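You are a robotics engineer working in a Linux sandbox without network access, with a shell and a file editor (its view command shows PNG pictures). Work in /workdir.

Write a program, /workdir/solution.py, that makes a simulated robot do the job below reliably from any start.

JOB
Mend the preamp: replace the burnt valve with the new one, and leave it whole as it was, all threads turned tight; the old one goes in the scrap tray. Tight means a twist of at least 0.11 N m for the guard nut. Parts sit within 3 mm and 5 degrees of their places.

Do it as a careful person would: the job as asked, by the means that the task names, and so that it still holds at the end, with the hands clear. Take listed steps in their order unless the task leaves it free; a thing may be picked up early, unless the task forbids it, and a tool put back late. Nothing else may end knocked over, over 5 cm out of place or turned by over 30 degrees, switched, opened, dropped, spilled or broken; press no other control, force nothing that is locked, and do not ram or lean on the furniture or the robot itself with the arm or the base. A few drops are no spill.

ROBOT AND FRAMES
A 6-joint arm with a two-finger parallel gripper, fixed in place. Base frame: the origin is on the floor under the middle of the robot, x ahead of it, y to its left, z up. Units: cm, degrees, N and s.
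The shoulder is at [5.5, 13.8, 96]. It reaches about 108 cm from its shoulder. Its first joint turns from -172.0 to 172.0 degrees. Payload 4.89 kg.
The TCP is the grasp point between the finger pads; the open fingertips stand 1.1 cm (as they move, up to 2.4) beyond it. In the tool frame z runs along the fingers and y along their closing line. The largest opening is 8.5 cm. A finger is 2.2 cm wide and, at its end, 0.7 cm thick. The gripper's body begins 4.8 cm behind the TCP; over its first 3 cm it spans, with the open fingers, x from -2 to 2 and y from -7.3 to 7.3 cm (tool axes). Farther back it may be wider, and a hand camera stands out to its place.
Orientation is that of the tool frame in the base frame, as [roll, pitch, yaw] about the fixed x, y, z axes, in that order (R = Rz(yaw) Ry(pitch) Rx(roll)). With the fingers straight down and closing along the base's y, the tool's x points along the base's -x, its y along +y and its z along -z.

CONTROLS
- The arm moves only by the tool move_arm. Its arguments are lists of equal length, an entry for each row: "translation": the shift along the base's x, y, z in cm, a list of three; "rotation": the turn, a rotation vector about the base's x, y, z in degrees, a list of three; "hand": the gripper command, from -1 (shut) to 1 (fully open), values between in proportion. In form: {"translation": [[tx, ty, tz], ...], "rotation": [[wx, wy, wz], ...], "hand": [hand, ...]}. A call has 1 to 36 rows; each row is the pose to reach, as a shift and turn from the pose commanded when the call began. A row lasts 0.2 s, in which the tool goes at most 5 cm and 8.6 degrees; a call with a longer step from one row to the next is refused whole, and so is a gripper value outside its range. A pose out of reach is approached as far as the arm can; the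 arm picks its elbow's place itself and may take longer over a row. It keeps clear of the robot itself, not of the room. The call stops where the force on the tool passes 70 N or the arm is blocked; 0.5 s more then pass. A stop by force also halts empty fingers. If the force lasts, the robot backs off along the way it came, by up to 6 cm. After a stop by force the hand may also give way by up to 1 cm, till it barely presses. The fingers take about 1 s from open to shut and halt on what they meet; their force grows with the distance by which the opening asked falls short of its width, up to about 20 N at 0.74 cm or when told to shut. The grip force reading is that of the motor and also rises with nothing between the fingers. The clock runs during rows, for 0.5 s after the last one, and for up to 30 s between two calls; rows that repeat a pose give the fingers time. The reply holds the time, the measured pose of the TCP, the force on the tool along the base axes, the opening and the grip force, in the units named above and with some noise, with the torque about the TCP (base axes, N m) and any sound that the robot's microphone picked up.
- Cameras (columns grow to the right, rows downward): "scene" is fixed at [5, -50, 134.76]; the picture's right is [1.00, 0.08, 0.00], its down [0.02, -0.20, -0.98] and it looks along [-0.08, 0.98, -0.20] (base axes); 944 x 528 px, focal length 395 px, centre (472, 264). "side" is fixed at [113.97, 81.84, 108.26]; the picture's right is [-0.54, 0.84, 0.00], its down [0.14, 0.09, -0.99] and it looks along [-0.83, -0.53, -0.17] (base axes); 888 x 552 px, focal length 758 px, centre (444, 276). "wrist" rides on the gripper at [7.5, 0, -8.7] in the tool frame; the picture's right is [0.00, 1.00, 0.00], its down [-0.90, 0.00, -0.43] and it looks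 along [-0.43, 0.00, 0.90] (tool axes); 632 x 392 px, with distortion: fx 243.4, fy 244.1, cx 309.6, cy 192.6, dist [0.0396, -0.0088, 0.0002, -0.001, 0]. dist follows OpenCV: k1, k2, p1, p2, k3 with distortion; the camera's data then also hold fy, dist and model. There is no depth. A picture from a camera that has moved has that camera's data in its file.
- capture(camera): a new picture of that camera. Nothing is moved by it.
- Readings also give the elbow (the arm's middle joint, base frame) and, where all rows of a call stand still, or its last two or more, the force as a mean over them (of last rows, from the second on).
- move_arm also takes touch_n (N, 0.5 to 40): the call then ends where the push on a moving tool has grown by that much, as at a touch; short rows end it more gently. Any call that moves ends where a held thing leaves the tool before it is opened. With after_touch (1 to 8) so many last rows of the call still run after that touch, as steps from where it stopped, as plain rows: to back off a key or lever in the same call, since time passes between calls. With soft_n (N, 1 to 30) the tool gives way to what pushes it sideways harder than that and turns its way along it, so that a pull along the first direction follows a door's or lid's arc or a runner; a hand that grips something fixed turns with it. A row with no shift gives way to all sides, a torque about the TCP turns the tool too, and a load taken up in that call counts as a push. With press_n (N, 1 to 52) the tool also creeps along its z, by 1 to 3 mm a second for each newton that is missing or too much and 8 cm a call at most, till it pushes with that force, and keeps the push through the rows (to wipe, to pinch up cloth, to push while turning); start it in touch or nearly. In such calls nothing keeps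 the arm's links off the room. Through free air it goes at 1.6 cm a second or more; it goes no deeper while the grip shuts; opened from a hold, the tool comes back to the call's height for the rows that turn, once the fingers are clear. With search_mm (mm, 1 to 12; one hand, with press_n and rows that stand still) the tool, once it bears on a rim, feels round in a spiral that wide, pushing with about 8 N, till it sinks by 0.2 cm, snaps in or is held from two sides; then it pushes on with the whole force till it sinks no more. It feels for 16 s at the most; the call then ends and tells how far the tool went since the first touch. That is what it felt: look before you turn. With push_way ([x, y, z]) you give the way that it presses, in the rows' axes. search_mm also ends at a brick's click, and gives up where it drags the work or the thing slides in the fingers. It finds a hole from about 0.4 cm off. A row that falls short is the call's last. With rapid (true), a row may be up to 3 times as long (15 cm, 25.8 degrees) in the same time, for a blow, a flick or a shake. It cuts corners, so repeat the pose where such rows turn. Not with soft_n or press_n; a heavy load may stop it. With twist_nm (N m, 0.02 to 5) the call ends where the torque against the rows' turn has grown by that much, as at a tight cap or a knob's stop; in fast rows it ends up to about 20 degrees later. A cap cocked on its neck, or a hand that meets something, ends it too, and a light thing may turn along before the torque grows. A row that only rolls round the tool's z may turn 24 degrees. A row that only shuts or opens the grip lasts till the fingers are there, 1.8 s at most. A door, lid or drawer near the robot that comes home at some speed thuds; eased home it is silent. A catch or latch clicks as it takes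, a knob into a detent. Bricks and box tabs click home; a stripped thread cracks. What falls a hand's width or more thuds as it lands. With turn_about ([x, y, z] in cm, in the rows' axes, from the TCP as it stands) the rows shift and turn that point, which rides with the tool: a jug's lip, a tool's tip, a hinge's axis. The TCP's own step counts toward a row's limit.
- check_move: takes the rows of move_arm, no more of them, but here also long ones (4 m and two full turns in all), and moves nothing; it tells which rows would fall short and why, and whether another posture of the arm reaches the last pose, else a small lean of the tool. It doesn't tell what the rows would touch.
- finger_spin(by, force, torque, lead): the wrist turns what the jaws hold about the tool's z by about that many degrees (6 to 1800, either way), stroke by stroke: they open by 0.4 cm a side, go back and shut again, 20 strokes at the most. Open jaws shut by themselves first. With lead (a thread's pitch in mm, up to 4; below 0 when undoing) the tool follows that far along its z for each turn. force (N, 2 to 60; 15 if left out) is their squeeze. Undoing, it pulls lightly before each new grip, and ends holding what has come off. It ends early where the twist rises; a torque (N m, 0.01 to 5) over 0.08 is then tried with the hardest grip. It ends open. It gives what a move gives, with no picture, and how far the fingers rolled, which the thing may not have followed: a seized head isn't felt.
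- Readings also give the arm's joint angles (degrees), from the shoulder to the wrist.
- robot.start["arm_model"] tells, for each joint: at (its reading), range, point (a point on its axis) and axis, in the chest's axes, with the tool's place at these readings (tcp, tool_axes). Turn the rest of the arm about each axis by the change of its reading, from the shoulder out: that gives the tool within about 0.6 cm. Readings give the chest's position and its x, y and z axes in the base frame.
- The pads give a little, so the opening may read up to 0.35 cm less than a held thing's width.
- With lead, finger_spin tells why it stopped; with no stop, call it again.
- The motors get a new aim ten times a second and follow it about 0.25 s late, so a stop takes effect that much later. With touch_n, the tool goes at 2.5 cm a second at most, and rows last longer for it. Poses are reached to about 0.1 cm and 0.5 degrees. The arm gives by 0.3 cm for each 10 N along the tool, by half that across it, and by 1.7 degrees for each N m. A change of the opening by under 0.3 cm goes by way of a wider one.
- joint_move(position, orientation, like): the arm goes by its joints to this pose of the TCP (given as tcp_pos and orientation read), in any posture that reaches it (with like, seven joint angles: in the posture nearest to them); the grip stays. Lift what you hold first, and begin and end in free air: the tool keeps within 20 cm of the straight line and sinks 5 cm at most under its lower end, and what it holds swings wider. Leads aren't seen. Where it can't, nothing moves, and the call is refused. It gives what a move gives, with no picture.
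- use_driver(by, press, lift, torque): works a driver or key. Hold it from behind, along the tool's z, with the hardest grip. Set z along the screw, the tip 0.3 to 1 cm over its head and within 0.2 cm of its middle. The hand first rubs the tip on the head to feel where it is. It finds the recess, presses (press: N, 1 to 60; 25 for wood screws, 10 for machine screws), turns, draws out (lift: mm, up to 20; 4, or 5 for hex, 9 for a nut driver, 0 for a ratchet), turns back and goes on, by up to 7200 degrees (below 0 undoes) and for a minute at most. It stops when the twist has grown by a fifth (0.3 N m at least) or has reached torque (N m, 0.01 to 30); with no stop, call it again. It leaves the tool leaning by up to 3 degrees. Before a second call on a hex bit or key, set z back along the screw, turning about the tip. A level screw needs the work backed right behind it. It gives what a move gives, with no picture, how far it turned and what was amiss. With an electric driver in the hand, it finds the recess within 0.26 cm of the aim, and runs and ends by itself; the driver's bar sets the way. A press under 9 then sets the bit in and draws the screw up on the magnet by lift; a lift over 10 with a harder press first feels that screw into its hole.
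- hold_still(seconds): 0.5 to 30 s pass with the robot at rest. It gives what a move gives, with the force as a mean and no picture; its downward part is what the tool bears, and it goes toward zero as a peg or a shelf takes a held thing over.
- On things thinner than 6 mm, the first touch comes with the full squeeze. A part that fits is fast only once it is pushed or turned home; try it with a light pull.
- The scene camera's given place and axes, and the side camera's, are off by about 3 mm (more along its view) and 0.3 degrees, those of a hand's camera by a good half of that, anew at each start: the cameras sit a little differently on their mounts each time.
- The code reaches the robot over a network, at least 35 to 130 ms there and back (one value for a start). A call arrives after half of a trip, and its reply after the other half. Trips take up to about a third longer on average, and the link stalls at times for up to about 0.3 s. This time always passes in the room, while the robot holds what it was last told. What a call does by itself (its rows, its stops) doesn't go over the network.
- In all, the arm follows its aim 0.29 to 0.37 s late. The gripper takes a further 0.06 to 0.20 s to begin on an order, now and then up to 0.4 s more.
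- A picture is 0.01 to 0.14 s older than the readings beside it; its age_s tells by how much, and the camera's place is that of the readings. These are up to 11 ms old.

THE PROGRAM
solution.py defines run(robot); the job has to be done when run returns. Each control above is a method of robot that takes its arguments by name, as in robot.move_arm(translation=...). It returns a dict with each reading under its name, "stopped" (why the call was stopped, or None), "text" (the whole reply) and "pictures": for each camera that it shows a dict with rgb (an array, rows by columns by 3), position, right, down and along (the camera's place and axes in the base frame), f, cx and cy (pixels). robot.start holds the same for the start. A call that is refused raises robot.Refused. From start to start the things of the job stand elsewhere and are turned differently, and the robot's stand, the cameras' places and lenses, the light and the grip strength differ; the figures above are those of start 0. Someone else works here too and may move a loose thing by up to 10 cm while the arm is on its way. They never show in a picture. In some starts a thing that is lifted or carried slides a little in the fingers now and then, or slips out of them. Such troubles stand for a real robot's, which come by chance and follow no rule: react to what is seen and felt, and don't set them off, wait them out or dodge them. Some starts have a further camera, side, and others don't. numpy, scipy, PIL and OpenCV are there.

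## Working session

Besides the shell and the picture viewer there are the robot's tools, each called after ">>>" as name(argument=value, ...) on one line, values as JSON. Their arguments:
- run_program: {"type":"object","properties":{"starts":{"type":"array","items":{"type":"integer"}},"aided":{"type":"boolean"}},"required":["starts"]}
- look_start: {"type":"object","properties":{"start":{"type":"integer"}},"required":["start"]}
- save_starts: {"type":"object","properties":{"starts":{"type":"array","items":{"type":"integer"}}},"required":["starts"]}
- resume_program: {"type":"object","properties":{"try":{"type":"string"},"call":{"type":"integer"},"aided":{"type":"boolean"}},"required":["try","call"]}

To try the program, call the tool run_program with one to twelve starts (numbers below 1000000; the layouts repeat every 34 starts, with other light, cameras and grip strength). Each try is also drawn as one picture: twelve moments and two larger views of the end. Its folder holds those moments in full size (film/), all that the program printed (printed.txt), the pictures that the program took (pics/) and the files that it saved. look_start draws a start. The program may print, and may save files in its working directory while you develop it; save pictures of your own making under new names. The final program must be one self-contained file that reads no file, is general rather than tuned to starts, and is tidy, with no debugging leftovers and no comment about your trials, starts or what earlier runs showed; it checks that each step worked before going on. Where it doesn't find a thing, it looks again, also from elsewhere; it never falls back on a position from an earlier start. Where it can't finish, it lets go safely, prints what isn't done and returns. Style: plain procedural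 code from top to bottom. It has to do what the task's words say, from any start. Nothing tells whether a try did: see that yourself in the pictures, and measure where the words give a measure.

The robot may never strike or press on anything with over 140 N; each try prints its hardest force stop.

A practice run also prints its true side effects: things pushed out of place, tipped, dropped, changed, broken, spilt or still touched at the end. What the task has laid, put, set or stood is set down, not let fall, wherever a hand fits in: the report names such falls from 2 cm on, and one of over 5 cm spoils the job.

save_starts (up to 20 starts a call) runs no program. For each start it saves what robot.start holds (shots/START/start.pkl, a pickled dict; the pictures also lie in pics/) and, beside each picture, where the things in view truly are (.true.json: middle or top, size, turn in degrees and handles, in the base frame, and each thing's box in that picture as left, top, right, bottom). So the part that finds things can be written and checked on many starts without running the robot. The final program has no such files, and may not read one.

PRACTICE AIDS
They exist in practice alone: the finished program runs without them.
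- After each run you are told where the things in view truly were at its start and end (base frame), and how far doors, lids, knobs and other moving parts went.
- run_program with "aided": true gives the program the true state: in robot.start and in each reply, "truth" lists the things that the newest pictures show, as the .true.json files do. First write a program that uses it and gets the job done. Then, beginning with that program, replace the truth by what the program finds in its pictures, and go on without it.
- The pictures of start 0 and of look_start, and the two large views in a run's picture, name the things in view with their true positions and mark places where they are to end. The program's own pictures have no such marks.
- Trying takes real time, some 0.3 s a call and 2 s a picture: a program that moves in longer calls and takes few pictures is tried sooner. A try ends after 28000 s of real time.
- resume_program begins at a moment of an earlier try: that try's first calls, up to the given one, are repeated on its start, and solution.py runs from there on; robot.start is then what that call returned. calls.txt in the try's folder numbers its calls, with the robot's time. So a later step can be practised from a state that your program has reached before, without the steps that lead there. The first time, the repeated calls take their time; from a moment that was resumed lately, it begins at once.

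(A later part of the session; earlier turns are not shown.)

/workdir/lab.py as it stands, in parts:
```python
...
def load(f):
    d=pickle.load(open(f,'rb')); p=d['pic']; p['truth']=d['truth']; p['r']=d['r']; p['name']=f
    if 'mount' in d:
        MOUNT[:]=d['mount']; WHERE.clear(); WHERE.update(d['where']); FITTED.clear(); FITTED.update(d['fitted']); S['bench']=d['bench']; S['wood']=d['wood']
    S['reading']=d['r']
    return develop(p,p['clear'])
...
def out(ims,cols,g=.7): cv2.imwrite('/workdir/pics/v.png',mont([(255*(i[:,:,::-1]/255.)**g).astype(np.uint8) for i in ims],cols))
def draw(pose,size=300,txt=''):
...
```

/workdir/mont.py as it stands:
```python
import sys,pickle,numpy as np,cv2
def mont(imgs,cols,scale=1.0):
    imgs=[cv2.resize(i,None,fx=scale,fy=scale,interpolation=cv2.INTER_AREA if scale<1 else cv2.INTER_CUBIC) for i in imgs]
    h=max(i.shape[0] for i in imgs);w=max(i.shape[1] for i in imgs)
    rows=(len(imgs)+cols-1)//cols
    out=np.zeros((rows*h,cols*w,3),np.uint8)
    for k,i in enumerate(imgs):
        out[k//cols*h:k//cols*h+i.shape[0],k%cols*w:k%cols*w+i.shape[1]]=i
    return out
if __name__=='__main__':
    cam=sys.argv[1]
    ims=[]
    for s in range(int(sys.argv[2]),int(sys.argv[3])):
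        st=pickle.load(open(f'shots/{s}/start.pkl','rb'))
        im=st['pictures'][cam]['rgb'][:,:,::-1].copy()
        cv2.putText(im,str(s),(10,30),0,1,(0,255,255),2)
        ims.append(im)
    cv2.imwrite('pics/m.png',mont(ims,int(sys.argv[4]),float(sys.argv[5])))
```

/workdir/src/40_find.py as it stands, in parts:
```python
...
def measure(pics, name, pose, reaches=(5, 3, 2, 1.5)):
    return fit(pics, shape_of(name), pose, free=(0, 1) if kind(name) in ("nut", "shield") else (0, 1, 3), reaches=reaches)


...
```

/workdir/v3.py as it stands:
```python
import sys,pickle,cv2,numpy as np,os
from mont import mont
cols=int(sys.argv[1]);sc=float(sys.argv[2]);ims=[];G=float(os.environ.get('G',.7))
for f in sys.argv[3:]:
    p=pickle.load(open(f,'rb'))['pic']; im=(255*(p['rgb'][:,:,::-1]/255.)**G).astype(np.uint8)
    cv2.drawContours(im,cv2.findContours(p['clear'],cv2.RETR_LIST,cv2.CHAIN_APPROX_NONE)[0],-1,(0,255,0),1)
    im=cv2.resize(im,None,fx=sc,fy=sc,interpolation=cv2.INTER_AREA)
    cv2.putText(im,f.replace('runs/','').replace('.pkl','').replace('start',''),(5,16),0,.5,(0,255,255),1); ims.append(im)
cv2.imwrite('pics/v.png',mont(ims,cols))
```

```bash
cd /workdir; grep -v "share\|is_there\|inspect" runs/026_start1/log.txt | sed -n '/STEP take_off:guard/,$p' | cut -c1-190
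```

```text
  532.3 === STEP take_off:guard call 91 real 603
  540.8       pic 022_None 
  540.8   free_place guard -> [63.43 40.55 75.98]
  543.3       pic 023_preamp 
  546.1       pic 024_preamp 
  546.1   locate preamp -> [ 72.92  50.54  75.98 -63.53]
  546.1   choose_grip guard -> [0 [-63.53]]
  557.6   straddle guard [ 72.92  50.54  79.88 -63.53] -63.53 -> True
  559.5   take_up guard [ 72.92  50.54  79.88 -63.53] -> True
  563.3   choose_grip guard -> [0.00 [-63.39]]
  572.7       * TOUCH  [63.51, 40.53, 81.89] [-180.0, -0.2, 116.4] F [-0.4, -0.5, 0.3] w 4.78  
  576.5   set_down [63.43 40.55 75.98] -63.39 -> True
  578.2       pic 025_guard 
  578.2   locate guard -> [ 63.51  40.58  75.98 -63.78]
  578.2 take_off guard -> None
  579.3 === STEP take_off:shield call 118 real 644
  586.6       pic 026_None 
  586.6   free_place shield -> [88.42 14.04 75.98]
  589.1       pic 027_preamp 
  592.1       pic 028_preamp 
  592.1   locate preamp -> [ 72.94  50.56  75.98 -63.55]
  592.1   choose_grip shield -> [0 [-63.55]]
  599.4   straddle shield [ 72.94  50.56  79.88 -63.55] -63.55 -> True
  601.3   take_up shield [ 72.94  50.56  79.88 -63.55] -> True
  605.1   choose_grip shield -> [0.00 [-63.55]]
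  616.2       * TOUCH  [88.39, 14.07, 81.55] [180.0, 0.3, 116.5] F [-0.5, 0.1, 0.1] w 2.88  
  620.0   set_down [88.42 14.04 75.98] -63.55 -> True
  621.7       pic 029_shield 
  621.7   locate shield -> [ 88.46  14.07  75.98 -63.55]
  621.7 take_off shield -> None
  622.8 === STEP scrap:burnt valve call 141 real 687
  626.9       pic 030_tray 
  626.9   locate tray -> [ 51.4   51.16  75.98 127.42]
  629.9       pic 031_preamp 
  632.7       pic 032_preamp 
  632.7   locate preamp -> [ 72.95  50.64  75.98 -65.11]
  632.7   choose_grip burnt valve -> [0 [-65.11 -65.11]]
  640.0   straddle burnt valve [ 72.95  50.64  80.08 -65.11] -65.11 0 -> True
  641.9   take_up burnt valve [ 72.95  50.64  80.08 -65.11] 0 -> True
  643.6       *  pop [72.93, 50.68, 86.51] [179.9, 0.1, 115.0] F [0.2, -0.9, -0.6] w 2.06  foot [-0.02  0.07  1.59]
  647.6       pic 033_tray  inhand [ 0.   -0.    2.24] foot [0.04 0.   4.84] tilt 0
  647.6   locate tray -> [ 51.57  50.93  75.98 127.55]
  647.6   choose_grip burnt valve -> [0 [-65.11]]
  656.9       * TOUCH  [51.53, 50.88, 81.23] [179.9, 0.1, 115.0] F [-0.2, 1.2, -0.2] w 2.06  
  660.7   set_down [51.57 50.93 76.38] -65.11 -> True
  660.7 scrap burnt valve -> None
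  661.6 === STEP refit:new valve call 162 real 723
  664.9       pic 034_holder 
  664.9   locate holder None -> [76.9  33.84 75.98 41.77]
  664.9   choose_grip new valve -> [0 [-65.11 -65.11]]
  667.1       pic 035_holder 
  667.1   still_there holder -> [76.87 33.8  75.98 41.78]
  681.7   straddle new valve [76.9  33.84 76.58] -65.11 0 -> True
  683.6   take_up new valve [76.9  33.84 76.58] 0 -> True
  690.6       pic 036_preamp  inhand [ 0.04 -0.05  2.32] foot [-0.   -0.    4.91] tilt 0
  693.4       pic 037_preamp  inhand [ 0.02 -0.01  2.25] foot [-0.   -0.    4.91] tilt 0
  693.4   locate preamp -> [ 72.93  50.54  75.98 -63.53]
  693.4   choose_grip new valve -> [0 [-63.53]]
  703.6       * TOUCH snap [72.9, 50.53, 84.99] [-180.0, -0.2, 116.5] F [-1.1, 0.0, -1.7] w 2.09  foot [-0.04  0.01  0.  ]
  705.8       * TOUCH  [72.9, 50.53, 84.99] [-180.0, -0.2, 116.5] F [0.2, 0.1, 0.1] w 2.09  foot [-0.04  0.01  0.  ]
  705.8   feel_in -63.53 -> True
  709.1 refit new valve -> None
  710.1 === STEP refit:shield call 191 real 771
  714.0       pic 038_shield 
  714.0   locate shield [-63.55 116.45] -> [ 88.45  14.07  75.98 -63.55]
  714.0   choose_grip shield -> [0 [-63.55 -63.53]]
  716.2       pic 039_shield 
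  716.2   still_there shield -> [ 88.38  14.09  75.98 -63.55]
  731.2   straddle shield [88.45 14.07 75.98] -63.55 0 -> True
  733.1   take_up shield [88.45 14.07 75.98] 0 -> True
  740.5       pic 040_preamp  inhand [ 0.01 -0.02  2.69] foot [-0.03 -0.    5.6 ] tilt 0
  743.5       pic 041_preamp  inhand [0.05 0.05 2.67] foot [-0.03 -0.    5.6 ] tilt 0
  743.5   locate preamp -> [ 72.91  50.66  75.98 -65.33]
  743.5   choose_grip shield -> [0 [-65.33]]
  753.4       * TOUCH  [72.86, 50.7, 86.29] [180.0, 0.1, 114.9] F [-0.1, 1.0, 0.8] w 2.89  foot [-0.03 -0.    0.81]
  755.4       *  pop [72.98, 50.73, 86.5] [-180.0, 0.1, 114.4] F [-0.9, 0.0, -0.3] w 2.89  foot [0.09 0.03 1.02]
  759.2       * TOUCH  [72.89, 50.7, 86.28] [-180.0, 0.1, 114.9] F [-0.6, 0.1, 0.0] w 2.89  foot [-0.  -0.   0.8]
  763.9       * TOUCH  [72.95, 50.72, 86.28] [-180.0, -0.3, 114.5] F [-0.3, -0.5, 0.6] w 2.89  foot [0.04 0.05 0.8 ]
  772.3       * TOUCH  [72.95, 50.64, 85.59] [-179.9, -0.1, 114.9] F [0.6, -0.9, 0.9] w 2.89  foot [ 0.04 -0.05  0.11]
  773.8       * TOUCH  [72.95, 50.64, 85.59] [-179.9, -0.1, 114.9] F [0.0, 0.2, 0.5] w 2.89  foot [ 0.04 -0.05  0.11]
  773.8   feel_in -65.33 -> True
  778.3       pic 042_preamp 
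  778.3   seen_on_seat shield -> True
  778.3 refit shield -> None
  779.3 === STEP refit:guard call 238 real 871
  781.6       pic 043_guard 
  781.6   locate guard [-63.78 116.22] -> [ 63.52  40.58  75.98 -63.79]
  781.6   choose_grip guard -> [0 [-63.79 -65.33]]
  783.6       pic 044_guard 
  783.6   still_there guard -> [ 63.49  40.58  75.98 -63.75]
  791.8   straddle guard [63.52 40.58 75.98] -63.79 0 -> True
  793.7   take_up guard [63.52 40.58 75.98] 0 -> True
  800.5       pic 045_preamp  inhand [ 0.07 -0.02  2.55] foot [ 0.06 -0.    5.92] tilt 0
  803.3       pic 046_preamp  inhand [0.03 0.02 2.62] foot [ 0.06 -0.    5.92] tilt 0
  805.4       pic 047_preamp  inhand [0.11 0.01 2.57] foot [ 0.06 -0.    5.92] tilt 0
  809.1       pic 048_preamp  inhand [0.09 0.   2.61] foot [ 0.06 -0.    5.92] tilt 0
  811.9       pic 049_preamp  inhand [ 0.05 -0.01  2.65] foot [ 0.06 -0.    5.92] tilt 0
  820.5       pic 050_preamp  inhand [ 0.13 -0.01  2.55] foot [ 0.06 -0.    5.92] tilt 0
  823.3       pic 051_preamp  inhand [0.06 0.02 2.64] foot [ 0.06 -0.    5.92] tilt 0
  831.9       pic 052_preamp  inhand [ 0.1  -0.04  2.89] foot [ 0.06 -0.    5.92] tilt 0
  837.3       pic 053_preamp  inhand [0.06 0.05 2.86] foot [ 0.06 -0.    5.92] tilt 0
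  840.1       pic 054_preamp  inhand [ 0.06 -0.04  2.91] foot [ 0.06 -0.    5.92] tilt 0
  848.5       pic 055_preamp  inhand [0.04 0.05 3.23] foot [ 0.06 -0.    5.92] tilt 0
  851.4       pic 056_preamp  inhand [ 0.03 -0.01  3.54] foot [ 0.06 -0.    5.92] tilt 0
  851.4   locate preamp -> [ 69.79  56.78  75.98 116.49]
  851.4   choose_grip guard -> [0 [116.49]]
  855.8       * TOUCH  [69.78, 56.85, 90.92] [179.9, 0.0, -63.4] F [0.4, -0.3, 0.4] w 4.81  foot [0.01 0.02 5.12]
  861.5       * TOUCH  [69.77, 56.82, 90.89] [-179.9, 0.1, -63.7] F [-0.2, -0.2, -0.3] w 4.81  foot [0.01 0.   5.09]
  871.5       * TOUCH  [69.72, 56.92, 89.95] [-179.9, 0.1, -63.7] F [-1.0, 0.2, 0.5] w 4.81  foot [-0.04  0.1   4.15]
  881.4       * TOUCH  [69.79, 56.85, 90.12] [-179.8, -0.1, -63.6] F [-0.9, -0.8, -1.3] w 4.81  foot [0.05 0.02 4.32]
  892.0       * TOUCH  [69.67, 56.78, 89.93] [179.7, 0.2, -63.5] F [-0.1, 0.7, -0.7] w 4.81  foot [-0.13 -0.04  4.13]
  902.3       * TOUCH  [69.84, 56.78, 89.91] [180.0, 0.2, -63.5] F [-2.4, 4.0, 0.7] w 4.81  foot [ 0.07 -0.03  4.11]
  905.5       * TOUCH  [69.78, 56.77, 90.03] [-179.8, 0.0, -63.4] F [-2.0, 4.5, -1.4] w 4.81  foot [ 0.03 -0.05  4.23]
  916.2       * TOUCH  [69.88, 56.98, 89.93] [-179.9, -0.3, -63.4] F [-0.5, -1.0, -0.4] w 4.81  foot [0.14 0.13 4.13]
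  922.2       * TOUCH  [69.83, 56.89, 89.93] [-180.0, 0.1, -63.5] F [0.6, -0.2, -0.1] w 4.81  foot [0.06 0.07 4.13]
  925.5       * TOUCH  [69.71, 56.85, 89.93] [179.9, 0.2, -63.5] F [0.1, -0.2, -0.6] w 4.81  foot [-0.07  0.03  4.13]
  931.4       * TOUCH  [69.77, 56.76, 89.94] [-179.7, 0.1, -63.4] F [0.1, 1.3, 0.1] w 4.81  foot [ 0.03 -0.05  4.14]
  935.0       * TOUCH  [69.84, 56.83, 89.91] [179.8, 0.0, -63.9] F [-0.9, -0.8, -0.5] w 4.81  foot [ 0.06 -0.01  4.11]
  945.1       * TOUCH  [69.69, 56.96, 89.93] [-179.7, 0.0, -63.9] F [0.1, 0.3, 0.1] w 4.81  foot [-0.05  0.14  4.13]
  948.9       * TOUCH  [69.65, 56.82, 89.93] [179.9, 0.0, -63.4] F [-0.2, -0.8, -0.9] w 4.81  foot [-0.12 -0.01  4.13]
  952.4       * TOUCH  [69.73, 56.72, 89.92] [179.8, 0.0, -63.4] F [-1.0, 0.7, 0.0] w 4.81  foot [-0.05 -0.12  4.12]
  962.7       * TOUCH  [69.77, 57.0, 89.93] [179.8, 0.0, -63.9] F [-0.1, 0.3, 0.3] w 4.81  foot [-0.01  0.16  4.13]
  968.7       * TOUCH  [69.93, 56.87, 89.92] [-179.8, 0.0, -63.4] F [0.3, 0.4, 0.9] w 4.81  foot [0.18 0.05 4.12]
  976.9       * TOUCH  [69.83, 56.74, 89.91] [-179.9, 0.2, -63.4] F [-2.4, 3.9, -0.7] w 4.81  foot [ 0.06 -0.07  4.11]
  987.2       * TOUCH  [69.65, 56.98, 89.94] [-179.8, -0.2, -63.6] F [1.2, -1.1, 1.3] w 4.81  foot [-0.09  0.14  4.14]
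  993.0       * TOUCH  [69.62, 56.89, 89.92] [180.0, -0.1, -63.2] F [0.2, -1.3, -0.4] w 4.81  foot [-0.14  0.05  4.12]
  996.7       * TOUCH  [69.65, 56.66, 89.92] [180.0, -0.1, -63.2] F [-0.7, 0.6, -0.3] w 4.81  foot [-0.11 -0.18  4.12]
  997.6   feel_in 116.49 -> False
 1000.6   choose_grip guard -> [0 [116.80]]
 1008.3       * TOUCH  [63.48, 40.68, 83.05] [-179.9, -0.1, -63.7] F [0.5, -0.3, 0.0] w 4.81  
 1010.6   set_down [63.52 40.58 75.98] 116.80 -> False
 1015.2       pic 057_None  inhand [ 0.01 -0.04  3.47] foot [ 0.06 -0.    5.92] tilt 3
 1015.2   free_place guard [[63.52 40.58 75.98]] -> [91.79 14.28 75.98]
 1015.2   choose_grip guard -> [0 [116.80]]
 1024.5       * TOUCH  [91.79, 14.31, 83.04] [179.9, 0.1, -63.1] F [0.4, 0.1, 1.0] w 4.81  
 1026.8   set_down [91.79 14.28 75.98] 116.80 -> False
 1031.4       pic 058_None  inhand [0.01 0.01 3.57] foot [ 0.06 -0.    5.92] tilt 3
 1035.2       pic 059_None  inhand [-0.02  0.04  3.5 ] foot [ 0.06 -0.    5.92] tilt 3
 1040.1       pic 060_None  inhand [-0.01 -0.04  3.6 ] foot [ 0.06 -0.    5.92] tilt 2
 1043.9       pic 061_None  inhand [ 0.02 -0.02  3.57] foot [ 0.06 -0.    5.92] tilt 3
 1047.5       pic 062_None  inhand [-0.01  0.    3.53] foot [ 0.06 -0.    5.92] tilt 2
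 1053.6       pic 063_None  inhand [ 0.01 -0.03  3.52] foot [ 0.06 -0.    5.92] tilt 3
 1053.6   free_place guard [[63.52 40.58 75.98] [91.79 14.28 75.98]] -> [74.29 23.78 75.98]
 1053.6   choose_grip guard -> [0 [116.80]]
 1063.8       * TOUCH  [74.19, 23.78, 83.05] [-179.9, 0.2, -62.9] F [0.6, 0.1, -1.1] w 4.81  
 1066.2   set_down [74.29 23.78 75.98] 116.80 -> False
 1070.8       pic 064_None  inhand [-0.04  0.02  3.56] foot [ 0.06 -0.    5.92] tilt 2
 1074.5       pic 065_None  inhand [-0.01  0.    3.5 ] foot [ 0.06 -0.    5.92] tilt 2
 1079.5       pic 066_None  inhand [0.03 0.02 3.57] foot [ 0.06 -0.    5.92] tilt 2
 1083.3       pic 067_None  inhand [-0.04 -0.    4.02] foot [ 0.06 -0.    5.92] tilt 2
 1086.8       pic 068_None  inhand [-0.01 -0.08  4.05] foot [ 0.06 -0.    5.92] tilt 2
 1093.0       pic 069_None  inhand [ 0.   -0.02  4.1 ] foot [ 0.06 -0.    5.92] tilt 2
 1098.4       pic 070_None  inhand [ 0.01 -0.05  4.09] foot [ 0.06 -0.    5.92] tilt 2
 1098.4 free_place guard -> [61.79 40.78 75.98]
 1098.4 choose_grip guard -> [0 [35.00]]
 1106.0       * TOUCH  [61.83, 40.78, 83.47] [-180.0, -0.1, -145.2] F [0.5, -0.6, 0.9] w 4.81  
 1108.3 set_down [61.79 40.78 75.98] 35.00 -> False
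 1111.5       pic 071_None  inhand [0.01 0.03 4.02] foot [ 0.06 -0.    5.92] tilt 2
 1111.5 free_place guard [[61.79 40.78 75.98]] -> [91.79 14.28 75.98]
 1111.5 choose_grip guard -> [0 [35.00]]
 1120.5       * TOUCH  [91.87, 14.36, 83.46] [-180.0, -0.1, -145.3] F [0.7, -0.2, 0.3] w 4.81  
 1122.9 set_down [91.79 14.28 75.98] 35.00 -> False
 1124.2       *  thud [91.57, 14.4, 101.89] [179.9, -0.1, -145.2] F [0.5, 0.5, 1.3] w 3.91  
 1126.1       *  thud [91.58, 14.4, 101.91] [179.9, -0.1, -145.2] F [0.5, 0.2, -0.6] w 4.93  
 1127.2 END [ 0.01  0.17 -0.14  0.02 -0.17  0.12] 75.97999999999999
```

View /workdir/runs/026_start1/film.png

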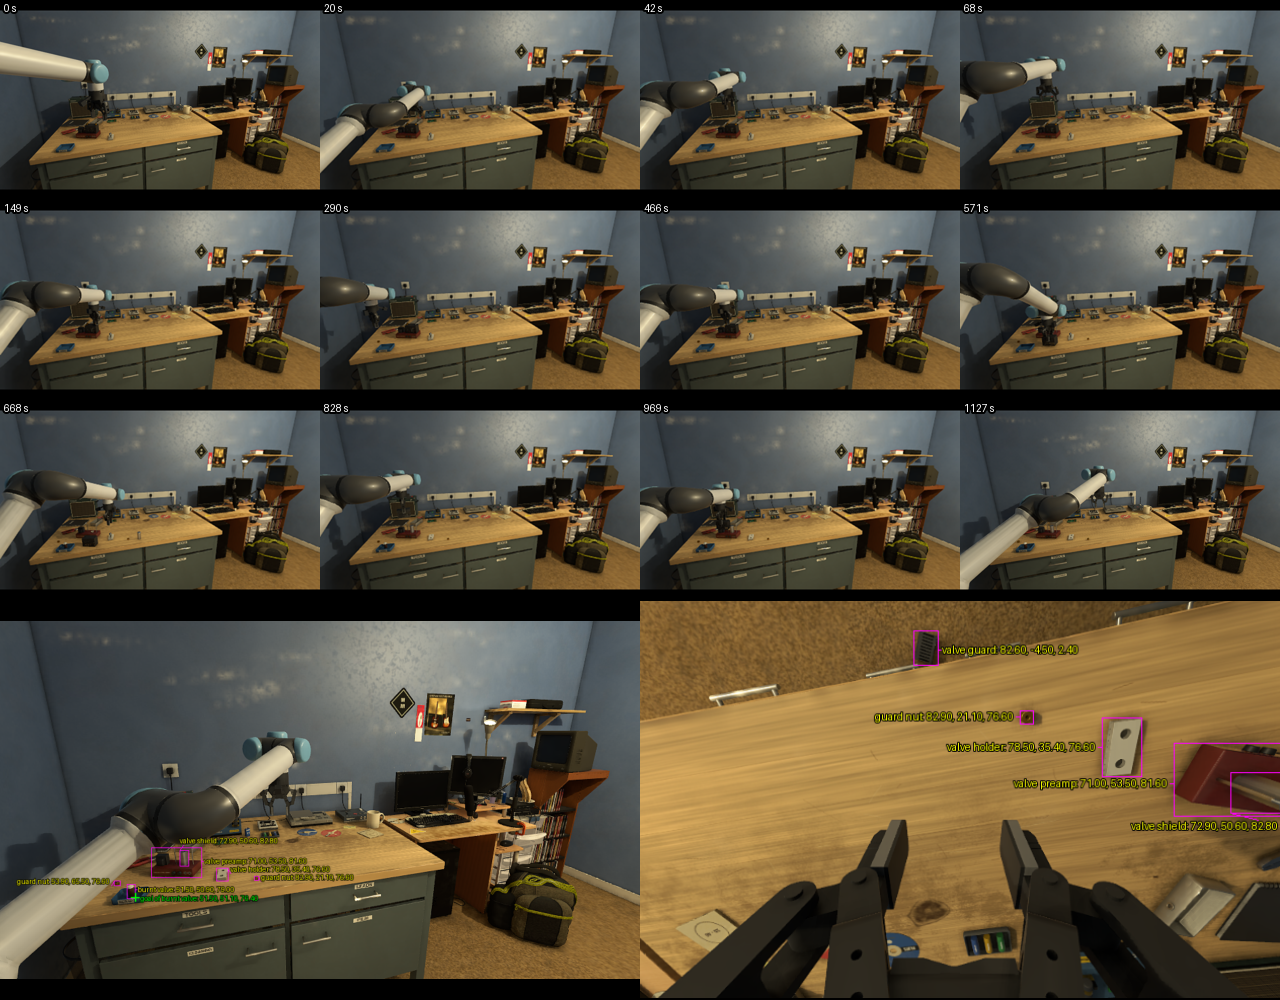

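```bash
cd /workdir && cat > t15.py <<'EOF'
from lab import *
import sys
ims=[]
for a in (31,40,45,55):
    ps=[load(glob.glob(f'runs/026_start1/{k:03d}_*.pkl')[0]) for k in(a,a+1)]
    start=np.array([72.93,50.55,75.98,-63.5])
    for reaches in((8,5,3,2,1.5),(3,2,1.5)):
        pose,m=measure(ps,'preamp',start,reaches); print(a,reaches,pose,m)
        if len(reaches)==5: ims+=draw(pose,420,str(a))
out(ims,4,.6)
EOF
python3 t15.py; grep -A3 "pic 04[5-9]\|pic 05[0-6]" runs/026_start1/log.txt | grep is_there | cut -c1-130; python3 v3.py 3 .7 runs/026_start1/04[5-7]* runs/026_start1/05[0-1]* runs/026_start1/055*; cp pics/v.png pics/v2.png; python3 t15.py >/dev/null
```

```text
31 (8, 5, 3, 2, 1.5) [ 72.95   50.638  75.98  -65.118] 0.63470995
31 (3, 2, 1.5) [ 72.935  50.554  75.98  -63.59 ] 0.9096245
40 (8, 5, 3, 2, 1.5) [ 72.914  50.665  75.98  -65.331] 0.55931026
40 (3, 2, 1.5) [ 72.906  50.548  75.98  -63.564] 0.8996563
45 (8, 5, 3, 2, 1.5) [ 73.082  50.781  75.98  -64.646] 0.50467604
45 (3, 2, 1.5) [ 72.885  50.647  75.98  -63.538] 0.653323
55 (8, 5, 3, 2, 1.5) [ 72.845  50.653  75.98  -63.503] 0.8560979
55 (3, 2, 1.5) [ 72.843  50.656  75.98  -63.509] 0.8573521
  803.3       is_there pic preamp [ 73.08  50.78  75.98 -64.63] 0.6418461 -> True
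  803.3       is_there pic preamp [ 73.08  50.78  75.98 -64.63] 0.3598313 -> False
  811.9       is_there pic preamp [ 73.08  50.78  75.98 295.34] 0.678639 -> True
  811.9       is_there pic preamp [ 73.08  50.78  75.98 295.34] 0.44208664 -> False
  823.3       is_there pic preamp [ 70.04  57.25  75.98 113.95] 0.23036267 -> False
  840.1       is_there pic preamp [ 73.06  50.78  75.98 295.26] 0.6850717 -> True
  840.1       is_there pic preamp [ 73.06  50.78  75.98 295.26] 0.40235674 -> False
  851.4       is_there pic preamp [ 69.79  56.78  75.98 116.49] 0.6193458 -> True
```

View /workdir/pics/v.png

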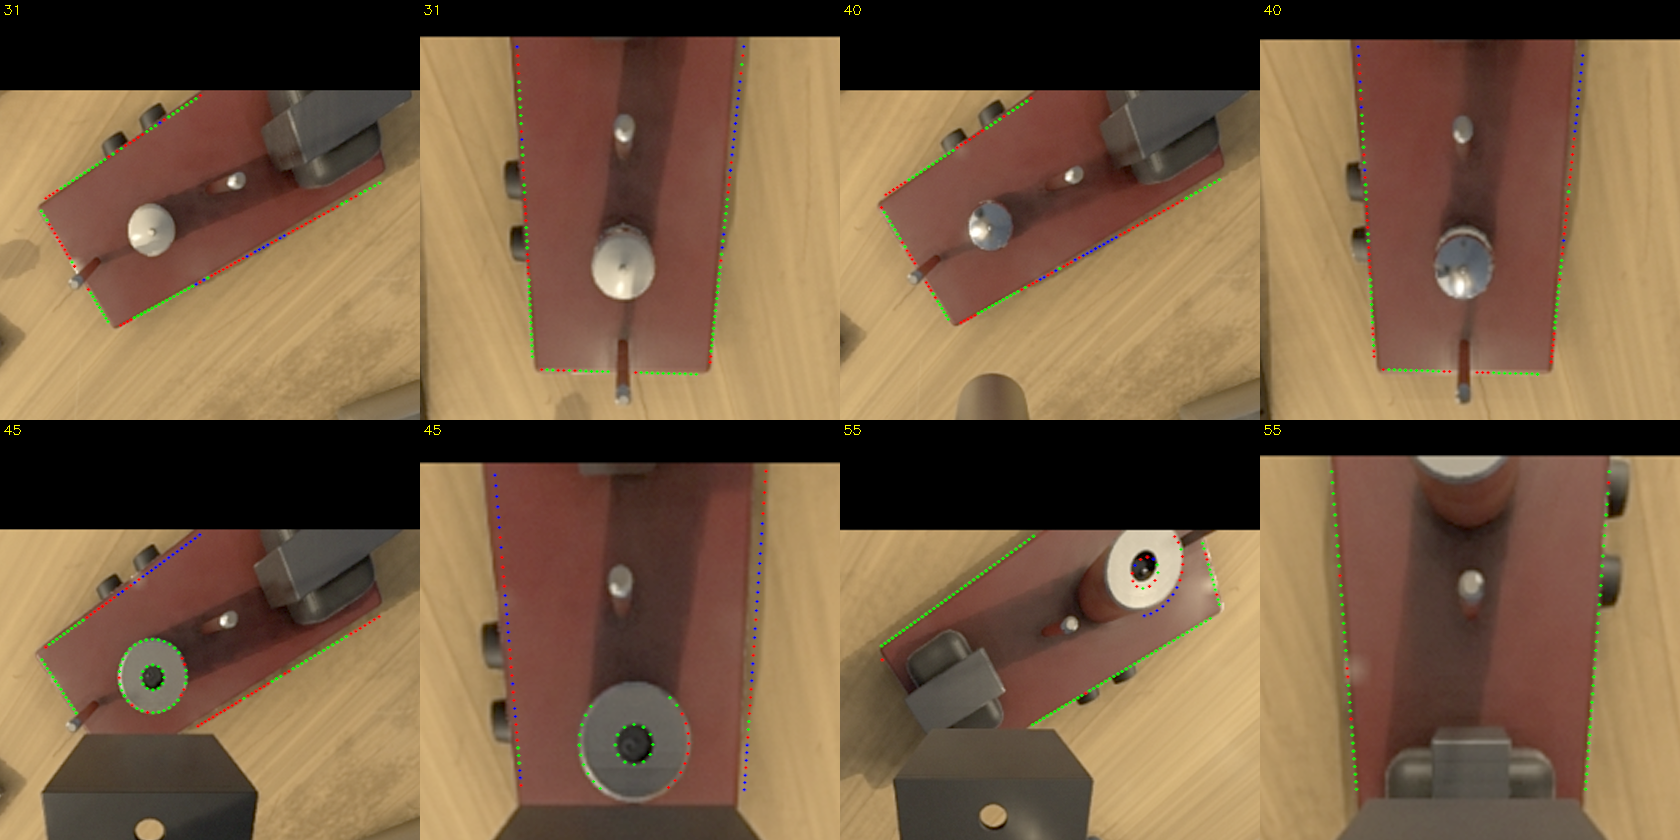

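View /workdir/pics/v2.png

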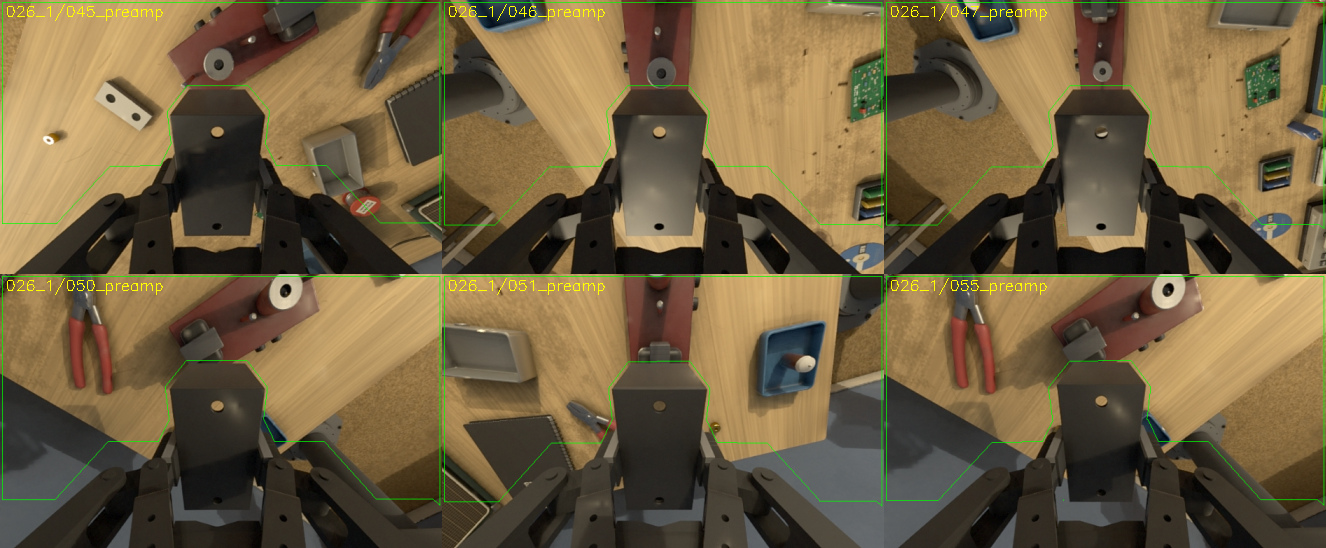

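```bash
cd /workdir && for s in 13 18; do echo "#### $s"; grep -v "share\|is_there\|inspect\|straddle\|take_up\|pic [0-9]*_[A-Za-z]* $" runs/026_start$s/log.txt | sed -n '/STEP scrap/,$p' | sed 's/  */ /g; s/F \[[^]]*\]//' | cut -c1-150; done
```

```text
#### 13
 636.0 === STEP scrap:burnt valve call 136 real 748
 639.0 locate tray -> [ 61.94 51.65 76. 125.05]
 646.6 locate preamp -> [79.39 41.43 76. 1.53]
 646.6 choose_grip burnt valve -> [0 [1.53 1.53]]
 661.2 * pop [79.33, 41.44, 86.4] [-179.9, 0.1, -178.6]  w 2.1 foot [-0.04 -0. 1.42]
 665.1 pic 033_tray inhand [-0.15 -0.01 2.3 ] foot [-0.01 -0. 4.88] tilt 0
 665.1 locate tray -> [ 61.92 51.64 76. 125.17]
 665.1 choose_grip burnt valve -> [0 [1.31]]
 674.4 * TOUCH [61.83, 51.55, 81.26] [-179.9, 0.1, -178.6]  w 2.1 
 678.3 set_down [61.92 51.64 76.4 ] 1.31 -> True
 678.3 scrap burnt valve -> None
 679.2 === STEP refit:new valve call 160 real 793
 682.8 locate holder None -> [85.37 32. 76. 24.93]
 682.8 choose_grip new valve -> [0 [1.53 1.53]]
 686.2 still_there holder -> [85.39 32. 76. 24.93]
 710.8 pic 036_preamp inhand [-0.21 -0.02 2.32] foot [-0.06 -0. 4.94] tilt 0
 714.5 pic 037_preamp inhand [-0.15 0.06 2.39] foot [-0.06 -0. 4.94] tilt 0
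 714.5 locate preamp -> [79.41 41.43 76. 1.42]
 714.5 choose_grip new valve -> [0 [1.42]]
 725.8 * TOUCH snap [79.34, 41.44, 85.08] [179.9, -0.3, -178.7]  w 2.08 foot [-0.03 0.02 0.04]
 727.9 * TOUCH [79.34, 41.44, 85.07] [179.9, -0.2, -178.7]  w 2.08 foot [-0.02 0.02 0.03]
 727.9 feel_in 1.42 -> True
 731.4 refit new valve -> None
 732.3 === STEP refit:shield call 190 real 862
 734.4 locate shield [ 1.35 181.35] -> [77.38 27.9 76. 1.35]
 734.4 choose_grip shield -> [0 [1.35 1.42]]
 736.6 still_there shield -> [77.42 27.93 76. 1.35]
 755.7 pic 040_preamp inhand [-0.02 -0.01 2.67] foot [0.04 0. 5.61] tilt 0
 759.4 pic 041_preamp inhand [-0.09 0.05 2.71] foot [0.04 0. 5.61] tilt 0
 759.4 locate preamp -> [79.39 41.41 76. 1.45]
 759.4 choose_grip shield -> [0 [1.45]]
 775.1 * TOUCH [79.45, 41.34, 86.27] [180.0, 0.2, -178.5]  w 2.88 foot [ 0.04 -0.07 0.76]
 787.2 * TOUCH [79.42, 41.47, 85.49] [-180.0, 0.2, -178.5]  w 2.88 foot [ 0.01 0.06 -0.02]
 788.5 * TOUCH [79.41, 41.47, 85.49] [-180.0, 0.2, -178.5]  w 2.88 foot [ 0. 0.06 -0.02]
 788.5 feel_in 1.45 -> True
 793.1 seen_on_seat shield -> True
 793.1 refit shield -> None
 794.1 === STEP refit:guard call 231 real 952
 796.9 locate guard [ 1.35 181.35] -> [90.33 20.86 76. 1.24]
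 796.9 choose_grip guard -> [0 [1.24 1.45]]
 798.5 still_there guard -> [90.36 20.86 76. 1.24]
 823.3 pic 045_preamp inhand [-0.11 -0.02 2.71] foot [-0.01 0. 5.97] tilt 1
 827.3 pic 046_preamp inhand [-0.03 0.02 2.67] foot [-0.01 0. 5.97] tilt 0
 827.3 locate preamp -> [79.42 41.41 76. 1.42]
 827.3 choose_grip guard -> [0 [1.42]]
 844.9 * TOUCH [79.4, 41.4, 85.9] [179.9, -0.1, -178.4]  w 4.83 foot [-0.02 -0. 0.03]
 846.4 * TOUCH [79.38, 41.42, 85.88] [-179.9, 0.1, -178.5]  w 4.83 foot [-0.02 -0. 0.01]
 846.4 feel_in 1.42 -> True
 851.0 seen_on_seat guard -> True
 851.0 refit guard -> None
 852.1 === STEP screw_on:inner nut call 268 real 1030
 855.4 locate inner nut [ 80.7 260.7] -> [69.84 32.78 76. 80.7 ]
 855.4 choose_grip inner nut -> [0 [80.70 21.11]]
 857.8 still_there inner nut -> [69.86 32.79 76. 80.7 ]
 879.1 pic 050_preamp inhand [-0.06 -0.04 2.37] foot [0.04 0. 2.54] tilt 1
 883.0 pic 051_preamp inhand [-0.1 -0.02 2.39] foot [0.04 0. 2.54] tilt 1
 883.0 locate preamp -> [79.41 41.43 76. 1.45]
 883.0 choose_grip inner nut -> [0 [21.12]]
 888.4 * TOUCH [75.84, 41.36, 89.92] [179.9, -0.1, -159.2]  w 1.63 foot [-0.01 0.01 0.88]
 895.4 * TOUCH [75.87, 41.32, 89.92] [179.9, -0.1, -159.2]  w 1.63 foot [ 0.02 -0.03 0.88]
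 903.6 * TOUCH [75.85, 41.4, 89.93] [179.9, -0.2, -159.1]  w 1.63 foot [-0. 0.05 0.89]
 908.1 * TOUCH [75.79, 41.32, 89.93] [-179.8, 0.1, -159.1]  w 1.63 foot [-0.05 -0.04 0.89]
 918.7 * TOUCH [75.86, 41.35, 89.94] [179.9, 0.2, -159.1]  w 1.63 foot [0.02 0.01 0.9 ]
 923.2 * TOUCH [75.9, 41.37, 89.94] [-179.8, -0.2, -158.5]  w 1.63 foot [0.05 0.01 0.9 ]
 929.1 * TOUCH [75.85, 41.39, 89.95] [179.8, 0.1, -159.0]  w 1.63 foot [0.01 0.05 0.91]
 939.4 * TOUCH [75.84, 41.39, 89.93] [-179.9, 0.1, -159.0]  w 1.63 foot [0. 0.04 0.89]
 944.0 * TOUCH [75.81, 41.37, 89.92] [-179.9, 0.1, -159.0]  w 1.63 foot [-0.03 0.02 0.88]
 954.4 * TOUCH [75.88, 41.29, 89.92] [179.8, 0.0, -159.2]  w 1.63 foot [ 0.03 -0.05 0.88]
 964.6 * TOUCH [75.76, 41.32, 90.12] [179.6, 0.0, -158.7]  w 1.63 foot [-0.09 -0.02 1.08]
 972.4 * TOUCH [75.94, 41.35, 90.25] [179.6, 0.0, -158.7]  w 1.63 foot [0.09 0.01 1.21]
 982.9 * TOUCH [75.82, 41.25, 90.2] [179.9, 0.3, -159.2]  w 1.63 foot [-0.01 -0.09 1.16]
 993.1 * TOUCH [75.75, 41.51, 90.24] [-179.8, 0.0, -158.8]  w 1.63 foot [-0.09 0.15 1.2 ]
 1003.4 * TOUCH [75.79, 41.47, 90.23] [-179.6, 0.0, -158.7]  w 1.63 foot [-0.05 0.1 1.19]
 1009.1 * TOUCH [75.92, 41.43, 90.25] [-179.6, 0.0, -158.7]  w 1.63 foot [0.08 0.06 1.21]
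 1014.0 * TOUCH [75.92, 41.21, 90.26] [179.6, 0.0, -158.7]  w 1.63 foot [ 0.07 -0.13 1.22]
 1022.4 * TOUCH [75.77, 41.35, 89.92] [179.9, 0.1, -158.8]  w 1.63 foot [-0.07 0. 0.88]
 1027.1 * TOUCH [75.76, 41.32, 89.93] [-179.9, -0.3, -158.8]  w 1.63 foot [-0.09 -0.04 0.89]
 1036.1 * TOUCH [75.81, 41.47, 90.25] [-179.9, 0.2, -159.3]  w 1.63 foot [-0.02 0.12 1.21]
 1037.0 feel_in 21.12 -> False
 1038.7 choose_grip inner nut -> [0 [80.70]]
 1048.5 * TOUCH [69.77, 32.72, 78.97] [-179.9, -0.6, -99.0]  w 1.63 
 1052.8 set_down [69.84 32.78 76. ] 80.70 -> True
 1054.5 locate inner nut [ 80.7 260.7] -> [69.74 32.8 76. 80.7 ]
 1054.5 choose_grip inner nut -> [0 [80.70 21.12]]
 1056.7 still_there inner nut -> [69.72 32.74 76. 80.7 ]
 1075.5 pic 054_preamp inhand [-0.02 0.03 1.94] foot [0.02 0. 2.58] tilt 0
 1079.2 pic 055_preamp inhand [-0.01 -0.05 2.01] foot [0.02 0. 2.58] tilt 0
 1079.2 locate preamp -> [79.36 41.39 76. 1.34]
 1079.2 choose_grip inner nut -> [0 [21.12]]
 1088.7 * TOUCH [75.85, 41.35, 89.57] [-180.0, 0.2, -158.9]  w 1.66 foot [0.08 0.04 0.49]
 1090.0 * TOUCH [75.85, 41.35, 89.57] [-180.0, 0.2, -158.9]  w 1.66 foot [0.08 0.04 0.49]
 1090.0 feel_in 21.12 -> True
 1154.0 * [75.87, 41.39, 89.53] [-179.2, 0.2, -159.2]  w 2.57 900.0 
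 1218.0 * [75.87, 41.42, 89.36] [-178.5, 0.1, -158.9]  w 2.57 900.0 
 1254.4 * the twist at the wrist rose to the torque asked for [75.88, 41.43, 89.35] [-178.3, 0.7, -170.7]  w 2.57 352.0 
 1258.6 seen_on_seat inner nut -> True
 1258.6 screw_on inner nut -> None
 1259.7 === STEP screw_on:outer nut call 458 real 1536
 1261.2 locate outer nut [ 4.3 184.3] -> [64.3 38.31 76. 4.3 ]
 1261.2 choose_grip outer nut -> [0 [4.30 19.50]]
 1263.4 still_there outer nut -> [64.33 38.34 76. 4.3 ]
 1282.2 pic 059_preamp inhand [-0.11 0.04 1.73] foot [0.02 0. 2.54] tilt 0
 1285.8 pic 060_preamp inhand [-0.1 -0.01 1.56] foot [0.02 0. 2.54] tilt 0
 1285.8 locate preamp -> [79.39 41.4 76. 1.4 ]
 1285.8 choose_grip outer nut -> [0 [19.50]]
 1294.9 * TOUCH [83.0, 41.5, 89.1] [-180.0, -0.1, -160.7]  w 1.64 foot [-0.01 0.01 0.06]
 1294.9 feel_in 19.50 -> False
 1297.6 choose_grip outer nut -> [0 [4.30]]
 1307.7 * TOUCH [64.26, 38.22, 78.44] [179.9, 0.3, -175.4]  w 1.64 
 1311.8 set_down [64.3 38.31 76. ] 4.30 -> True
 1313.5 locate outer nut [ 4.3 184.3] -> [64.31 38.22 76. 4.3 ]
 1313.5 choose_grip outer nut -> [0 [4.30 19.50]]
 1315.7 still_there outer nut -> [64.36 38.23 76. 4.3 ]
 1334.5 pic 063_preamp inhand [-0.14 -0.02 2.02] foot [-0.02 0. 2.66] tilt 0
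 1338.1 pic 064_preamp inhand [-0.14 0.02 2.08] foot [-0.02 0. 2.66] tilt 0
 1338.1 locate preamp -> [79.37 41.39 76. 1.31]
 1338.1 choose_grip outer nut -> [0 [19.50]]
 1351.3 * TOUCH [82.97, 41.47, 89.63] [179.8, 0.1, -160.5]  w 1.64 foot [0.02 0.01 0.47]
 1352.7 * TOUCH [82.97, 41.47, 89.63] [179.8, 0.1, -160.5]  w 1.64 foot [0.02 0.01 0.47]
 1352.7 feel_in 19.50 -> True
 1417.0 * [83.12, 41.56, 89.33] [-179.5, 0.1, -160.6]  w 2.57 900.0 
 1479.4 * [83.02, 41.55, 89.21] [-178.9, -0.1, -160.8]  w 2.57 900.0 
 1517.1 * the twist at the wrist rose to the torque asked for [83.09, 41.57, 89.22] [-178.9, 0.5, -174.2]  w 2.57 352.0 
 1521.0 seen_on_seat outer nut -> True
 1521.0 screw_on outer nut -> None
 1525.2 END [ 0.15 0.13 0.15 0.11 0.01 -0.11] 76.0
#### 18
 641.7 === STEP scrap:burnt valve call 153 real 700
 645.2 locate tray -> [87.7 62.47 75.97 85.66]
 651.3 locate preamp -> [ 71.7 53.98 75.97 -59.7 ]
 651.3 choose_grip burnt valve -> [30 [-59.70 -119.70]]
 670.2 * pop [72.03, 53.42, 86.35] [179.9, -30.1, 120.6]  w 2.06 foot [-0.01 0.05 1.59]
 674.8 pic 033_tray inhand [-0.57 0.03 2.07] foot [-1.75 0. 4.41] tilt 30
 674.8 locate tray -> [87.72 62.47 75.97 85.73]
 674.8 choose_grip burnt valve -> [30 [-119.46]]
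 685.6 * TOUCH [86.01, 60.76, 81.06] [-179.9, -29.9, 60.6]  w 2.06 
 689.4 set_down [86.29 61.37 76.37] -119.46 -> True
 689.4 scrap burnt valve -> None
 690.4 === STEP refit:new valve call 180 real 747
 693.3 locate holder None -> [76.64 39.44 75.97 22.51]
 693.3 choose_grip new valve -> [0 [-59.70 -59.70]]
 696.5 still_there holder -> [76.69 39.45 75.97 22.55]
 719.1 pic 036_preamp inhand [-0.05 0.01 2.31] foot [ 0.01 -0. 4.96] tilt 0
 722.0 pic 037_preamp inhand [0.03 0. 2.31] foot [ 0.01 -0. 4.96] tilt 0
 722.0 locate preamp -> [ 71.76 53.9 75.97 -59.78]
 722.0 choose_grip new valve -> [0 [-59.78]]
 739.0 * TOUCH snap [71.75, 53.84, 85.04] [180.0, -0.2, 120.4]  w 2.09 foot [-0.02 -0.03 0.01]
 741.5 * TOUCH [71.75, 53.84, 85.04] [-179.9, -0.3, 120.4]  w 2.09 foot [-0.03 -0.03 0.01]
 741.5 feel_in -59.78 -> True
 744.9 refit new valve -> None
 745.8 === STEP refit:shield call 214 real 813
 749.2 locate shield [-59.77 120.23] -> [ 86.14 28.83 75.97 -59.77]
 749.2 choose_grip shield -> [0 [-59.77 -59.78]]
 751.5 still_there shield -> [ 86.17 28.89 75.97 -59.77]
 775.5 pic 040_preamp inhand [-0.02 0.03 2.65] foot [-0.04 -0. 5.57] tilt 0
 778.6 pic 041_preamp inhand [-0.08 0.02 2.68] foot [-0.04 -0. 5.57] tilt 0
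 778.6 locate preamp -> [ 71.71 53.92 75.97 -59.65]
 778.6 choose_grip shield -> [0 [-59.65]]
 787.3 * TOUCH [71.68, 54.05, 86.22] [-180.0, 0.3, 120.3]  w 2.88 foot [0.01 0.07 0.78]
 797.5 * TOUCH [71.63, 53.98, 86.23] [-179.7, 0.1, 120.3]  w 2.88 foot [-0.08 0. 0.79]
 804.7 * TOUCH [71.7, 53.99, 85.54] [-179.7, 0.1, 120.3]  w 2.88 foot [-0.01 0.01 0.1 ]
 806.5 * TOUCH [71.7, 53.99, 85.54] [-179.7, 0.1, 120.3]  w 2.88 foot [-0.01 0.01 0.1 ]
 806.5 feel_in -59.65 -> True
 811.1 seen_on_seat shield -> True
 811.1 refit shield -> None
 812.4 === STEP refit:guard call 259 real 907
 814.5 locate guard [-59.62 120.38] -> [ 53.78 63. 75.97 -59.67]
 814.5 choose_grip guard -> [0 [-59.67 -59.65]]
 816.6 still_there guard -> [ 53.79 63.02 75.97 -59.68]
 839.4 pic 045_preamp inhand [-0.1 -0.01 2.67] foot [-0.03 0. 5.96] tilt 1
 842.3 pic 046_preamp inhand [-0.03 0.01 2.69] foot [-0.03 0. 5.96] tilt 1
 842.3 locate preamp -> [ 71.68 54.02 75.97 -59.74]
 842.3 choose_grip guard -> [0 [-59.74]]
 857.6 * TOUCH [71.62, 54.05, 86.93] [179.8, -0.2, 120.4]  w 4.82 foot [-0.04 0.03 1.1 ]
 862.2 * TOUCH [71.78, 54.02, 86.92] [-180.0, 0.2, 120.4]  w 4.82 foot [ 0.12 -0.04 1.09]
 868.1 * TOUCH [71.72, 54.06, 86.97] [180.0, 0.2, 120.4]  w 4.82 foot [ 0.06 -0. 1.14]
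 878.6 * TOUCH [71.73, 53.98, 86.51] [179.7, -0.2, 120.4]  w 4.82 foot [ 0.08 -0.03 0.68]
 887.5 * TOUCH [71.66, 54.1, 86.7] [179.7, 0.0, 120.3]  w 4.82 foot [0.02 0.07 0.87]
 899.3 * TOUCH [71.6, 53.94, 85.96] [-179.9, -0.2, 120.2]  w 4.82 foot [-0.09 -0.09 0.13]
 901.2 * TOUCH [71.57, 53.98, 85.87] [-179.9, -0.2, 120.3]  w 4.82 foot [-0.12 -0.05 0.04]
 901.2 feel_in -59.74 -> True
 905.8 seen_on_seat guard -> True
 905.8 refit guard -> None
 907.0 === STEP screw_on:inner nut call 329 real 1041
 910.7 locate inner nut [ 32.1 212.1] -> [64.85 46.87 75.97 32.1 ]
 910.7 choose_grip inner nut -> [0 [32.10 32.82]]
 913.0 still_there inner nut -> [64.82 46.89 75.97 32.1 ]
 936.0 pic 050_preamp inhand [0.03 0.01 1.91] foot [0.01 0. 2.58] tilt 0
 939.1 pic 051_preamp inhand [0.09 0.05 1.99] foot [0.01 0. 2.58] tilt 0
 939.1 locate preamp -> [ 71.68 54.03 75.97 -59.74]
 939.1 choose_grip inner nut -> [0 [32.83]]
 954.0 * TOUCH [69.95, 57.12, 89.78] [-179.5, 0.2, -146.9]  w 1.65 foot [ 0.1 -0.04 0.73]
 961.1 * TOUCH [69.89, 57.16, 89.84] [179.8, 0.0, -146.9]  w 1.65 foot [0.01 0.02 0.79]
 971.6 * TOUCH [69.86, 57.07, 89.8] [-179.5, 0.2, -147.3]  w 1.65 foot [ 0.01 -0.09 0.75]
 979.8 * TOUCH [69.81, 57.23, 89.85] [-179.8, -0.2, -147.4]  w 1.65 foot [-0.07 0.07 0.8 ]
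 983.5 * TOUCH [69.76, 57.08, 89.86] [179.8, 0.0, -146.8]  w 1.65 foot [-0.12 -0.06 0.81]
 989.5 * TOUCH [69.87, 57.08, 89.81] [179.9, 0.1, -146.8]  w 1.65 foot [-0. -0.06 0.76]
 1000.0 * TOUCH [69.95, 57.22, 89.85] [179.8, 0.1, -147.3]  w 1.65 foot [0.08 0.09 0.8 ]
 1009.1 * TOUCH [69.82, 57.15, 89.85] [179.8, 0.1, -146.8]  w 1.65 foot [-0.05 0.02 0.8 ]
 1018.6 * TOUCH [69.96, 57.12, 89.79] [179.8, 0.0, -146.8]  w 1.65 foot [ 0.08 -0.02 0.74]
 1023.3 * TOUCH [69.93, 57.23, 89.84] [-179.8, -0.2, -147.3]  w 1.65 foot [0.05 0.07 0.79]
 1033.6 * TOUCH [69.76, 57.34, 89.85] [179.8, 0.1, -146.8]  w 1.65 foot [-0.11 0.21 0.8 ]
 1040.9 * TOUCH [69.96, 57.16, 89.82] [179.8, 0.0, -147.3]  w 1.65 foot [0.08 0.02 0.77]
 1051.4 * TOUCH [69.8, 57.15, 89.87] [179.8, 0.0, -147.3]  w 1.65 foot [-0.08 0.01 0.82]
 1061.9 * TOUCH [69.88, 57.25, 89.86] [179.8, 0.0, -147.3]  w 1.65 foot [0. 0.11 0.81]
 1072.5 * TOUCH [69.77, 56.97, 89.85] [179.8, 0.0, -147.3]  w 1.65 foot [-0.11 -0.17 0.8 ]
 1078.0 * TOUCH [69.99, 57.05, 89.53] [179.8, 0.0, -146.8]  w 1.65 foot [ 0.11 -0.09 0.48]
 1079.3 * TOUCH [69.99, 57.05, 89.53] [179.8, 0.0, -146.8]  w 1.65 foot [ 0.11 -0.09 0.48]
 1079.3 feel_in 32.83 -> True
 1140.7 * [69.93, 57.02, 89.34] [179.6, -0.3, -147.4]  w 2.56 900.0 
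 1202.1 * [69.93, 57.01, 89.2] [179.9, -0.8, -148.2]  w 2.56 900.0 
 1238.3 * the twist at the wrist rose to the torque asked for [69.93, 57.03, 89.13] [-179.7, -0.8, -165.0]  w 2.59 355.0 
 1242.3 seen_on_seat inner nut -> True
 1242.3 screw_on inner nut -> None
 1243.5 === STEP screw_on:outer nut call 472 real 1410
 1245.0 locate outer nut [ 27.8 207.8] -> [59.75 53.41 75.97 27.8 ]
 1245.0 choose_grip outer nut -> [0 [27.80 27.92]]
 1247.2 still_there outer nut -> [59.74 53.4 75.97 27.8 ]
 1274.5 pic 055_preamp inhand [-0.05 -0. 1.98] foot [-0.09 -0. 2.58] tilt 0
 1277.5 pic 056_preamp inhand [-0.1 -0.01 1.93] foot [-0.09 -0. 2.58] tilt 0
 1277.5 locate preamp -> [ 71.71 53.94 75.97 -59.8 ]
 1277.5 choose_grip outer nut -> [0 [27.85]]
 1285.7 * TOUCH [73.5, 50.78, 89.5] [-180.0, 0.0, -152.1]  w 1.68 foot [ 0.05 -0.01 0.45]
 1287.0 * TOUCH [73.5, 50.78, 89.5] [-180.0, 0.0, -152.1]  w 1.68 foot [ 0.05 -0.01 0.45]
 1287.0 feel_in 27.85 -> True
 1348.8 * [73.51, 50.8, 89.58] [-179.8, 0.2, -152.6]  w 2.58 900.0 
 1409.6 * [73.53, 50.81, 89.33] [-179.4, 0.5, -152.8]  w 2.58 900.0 
 1455.7 * the twist at the wrist rose to the torque asked for [73.43, 50.77, 89.15] [-179.4, 0.7, -153.1]  w 2.58 541.0 
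 1459.7 seen_on_seat outer nut -> True
 1459.7 screw_on outer nut -> None
 1464.2 END [ 0.06 0.33 -0.04 0.14 0.26 -0.14] 75.97
```

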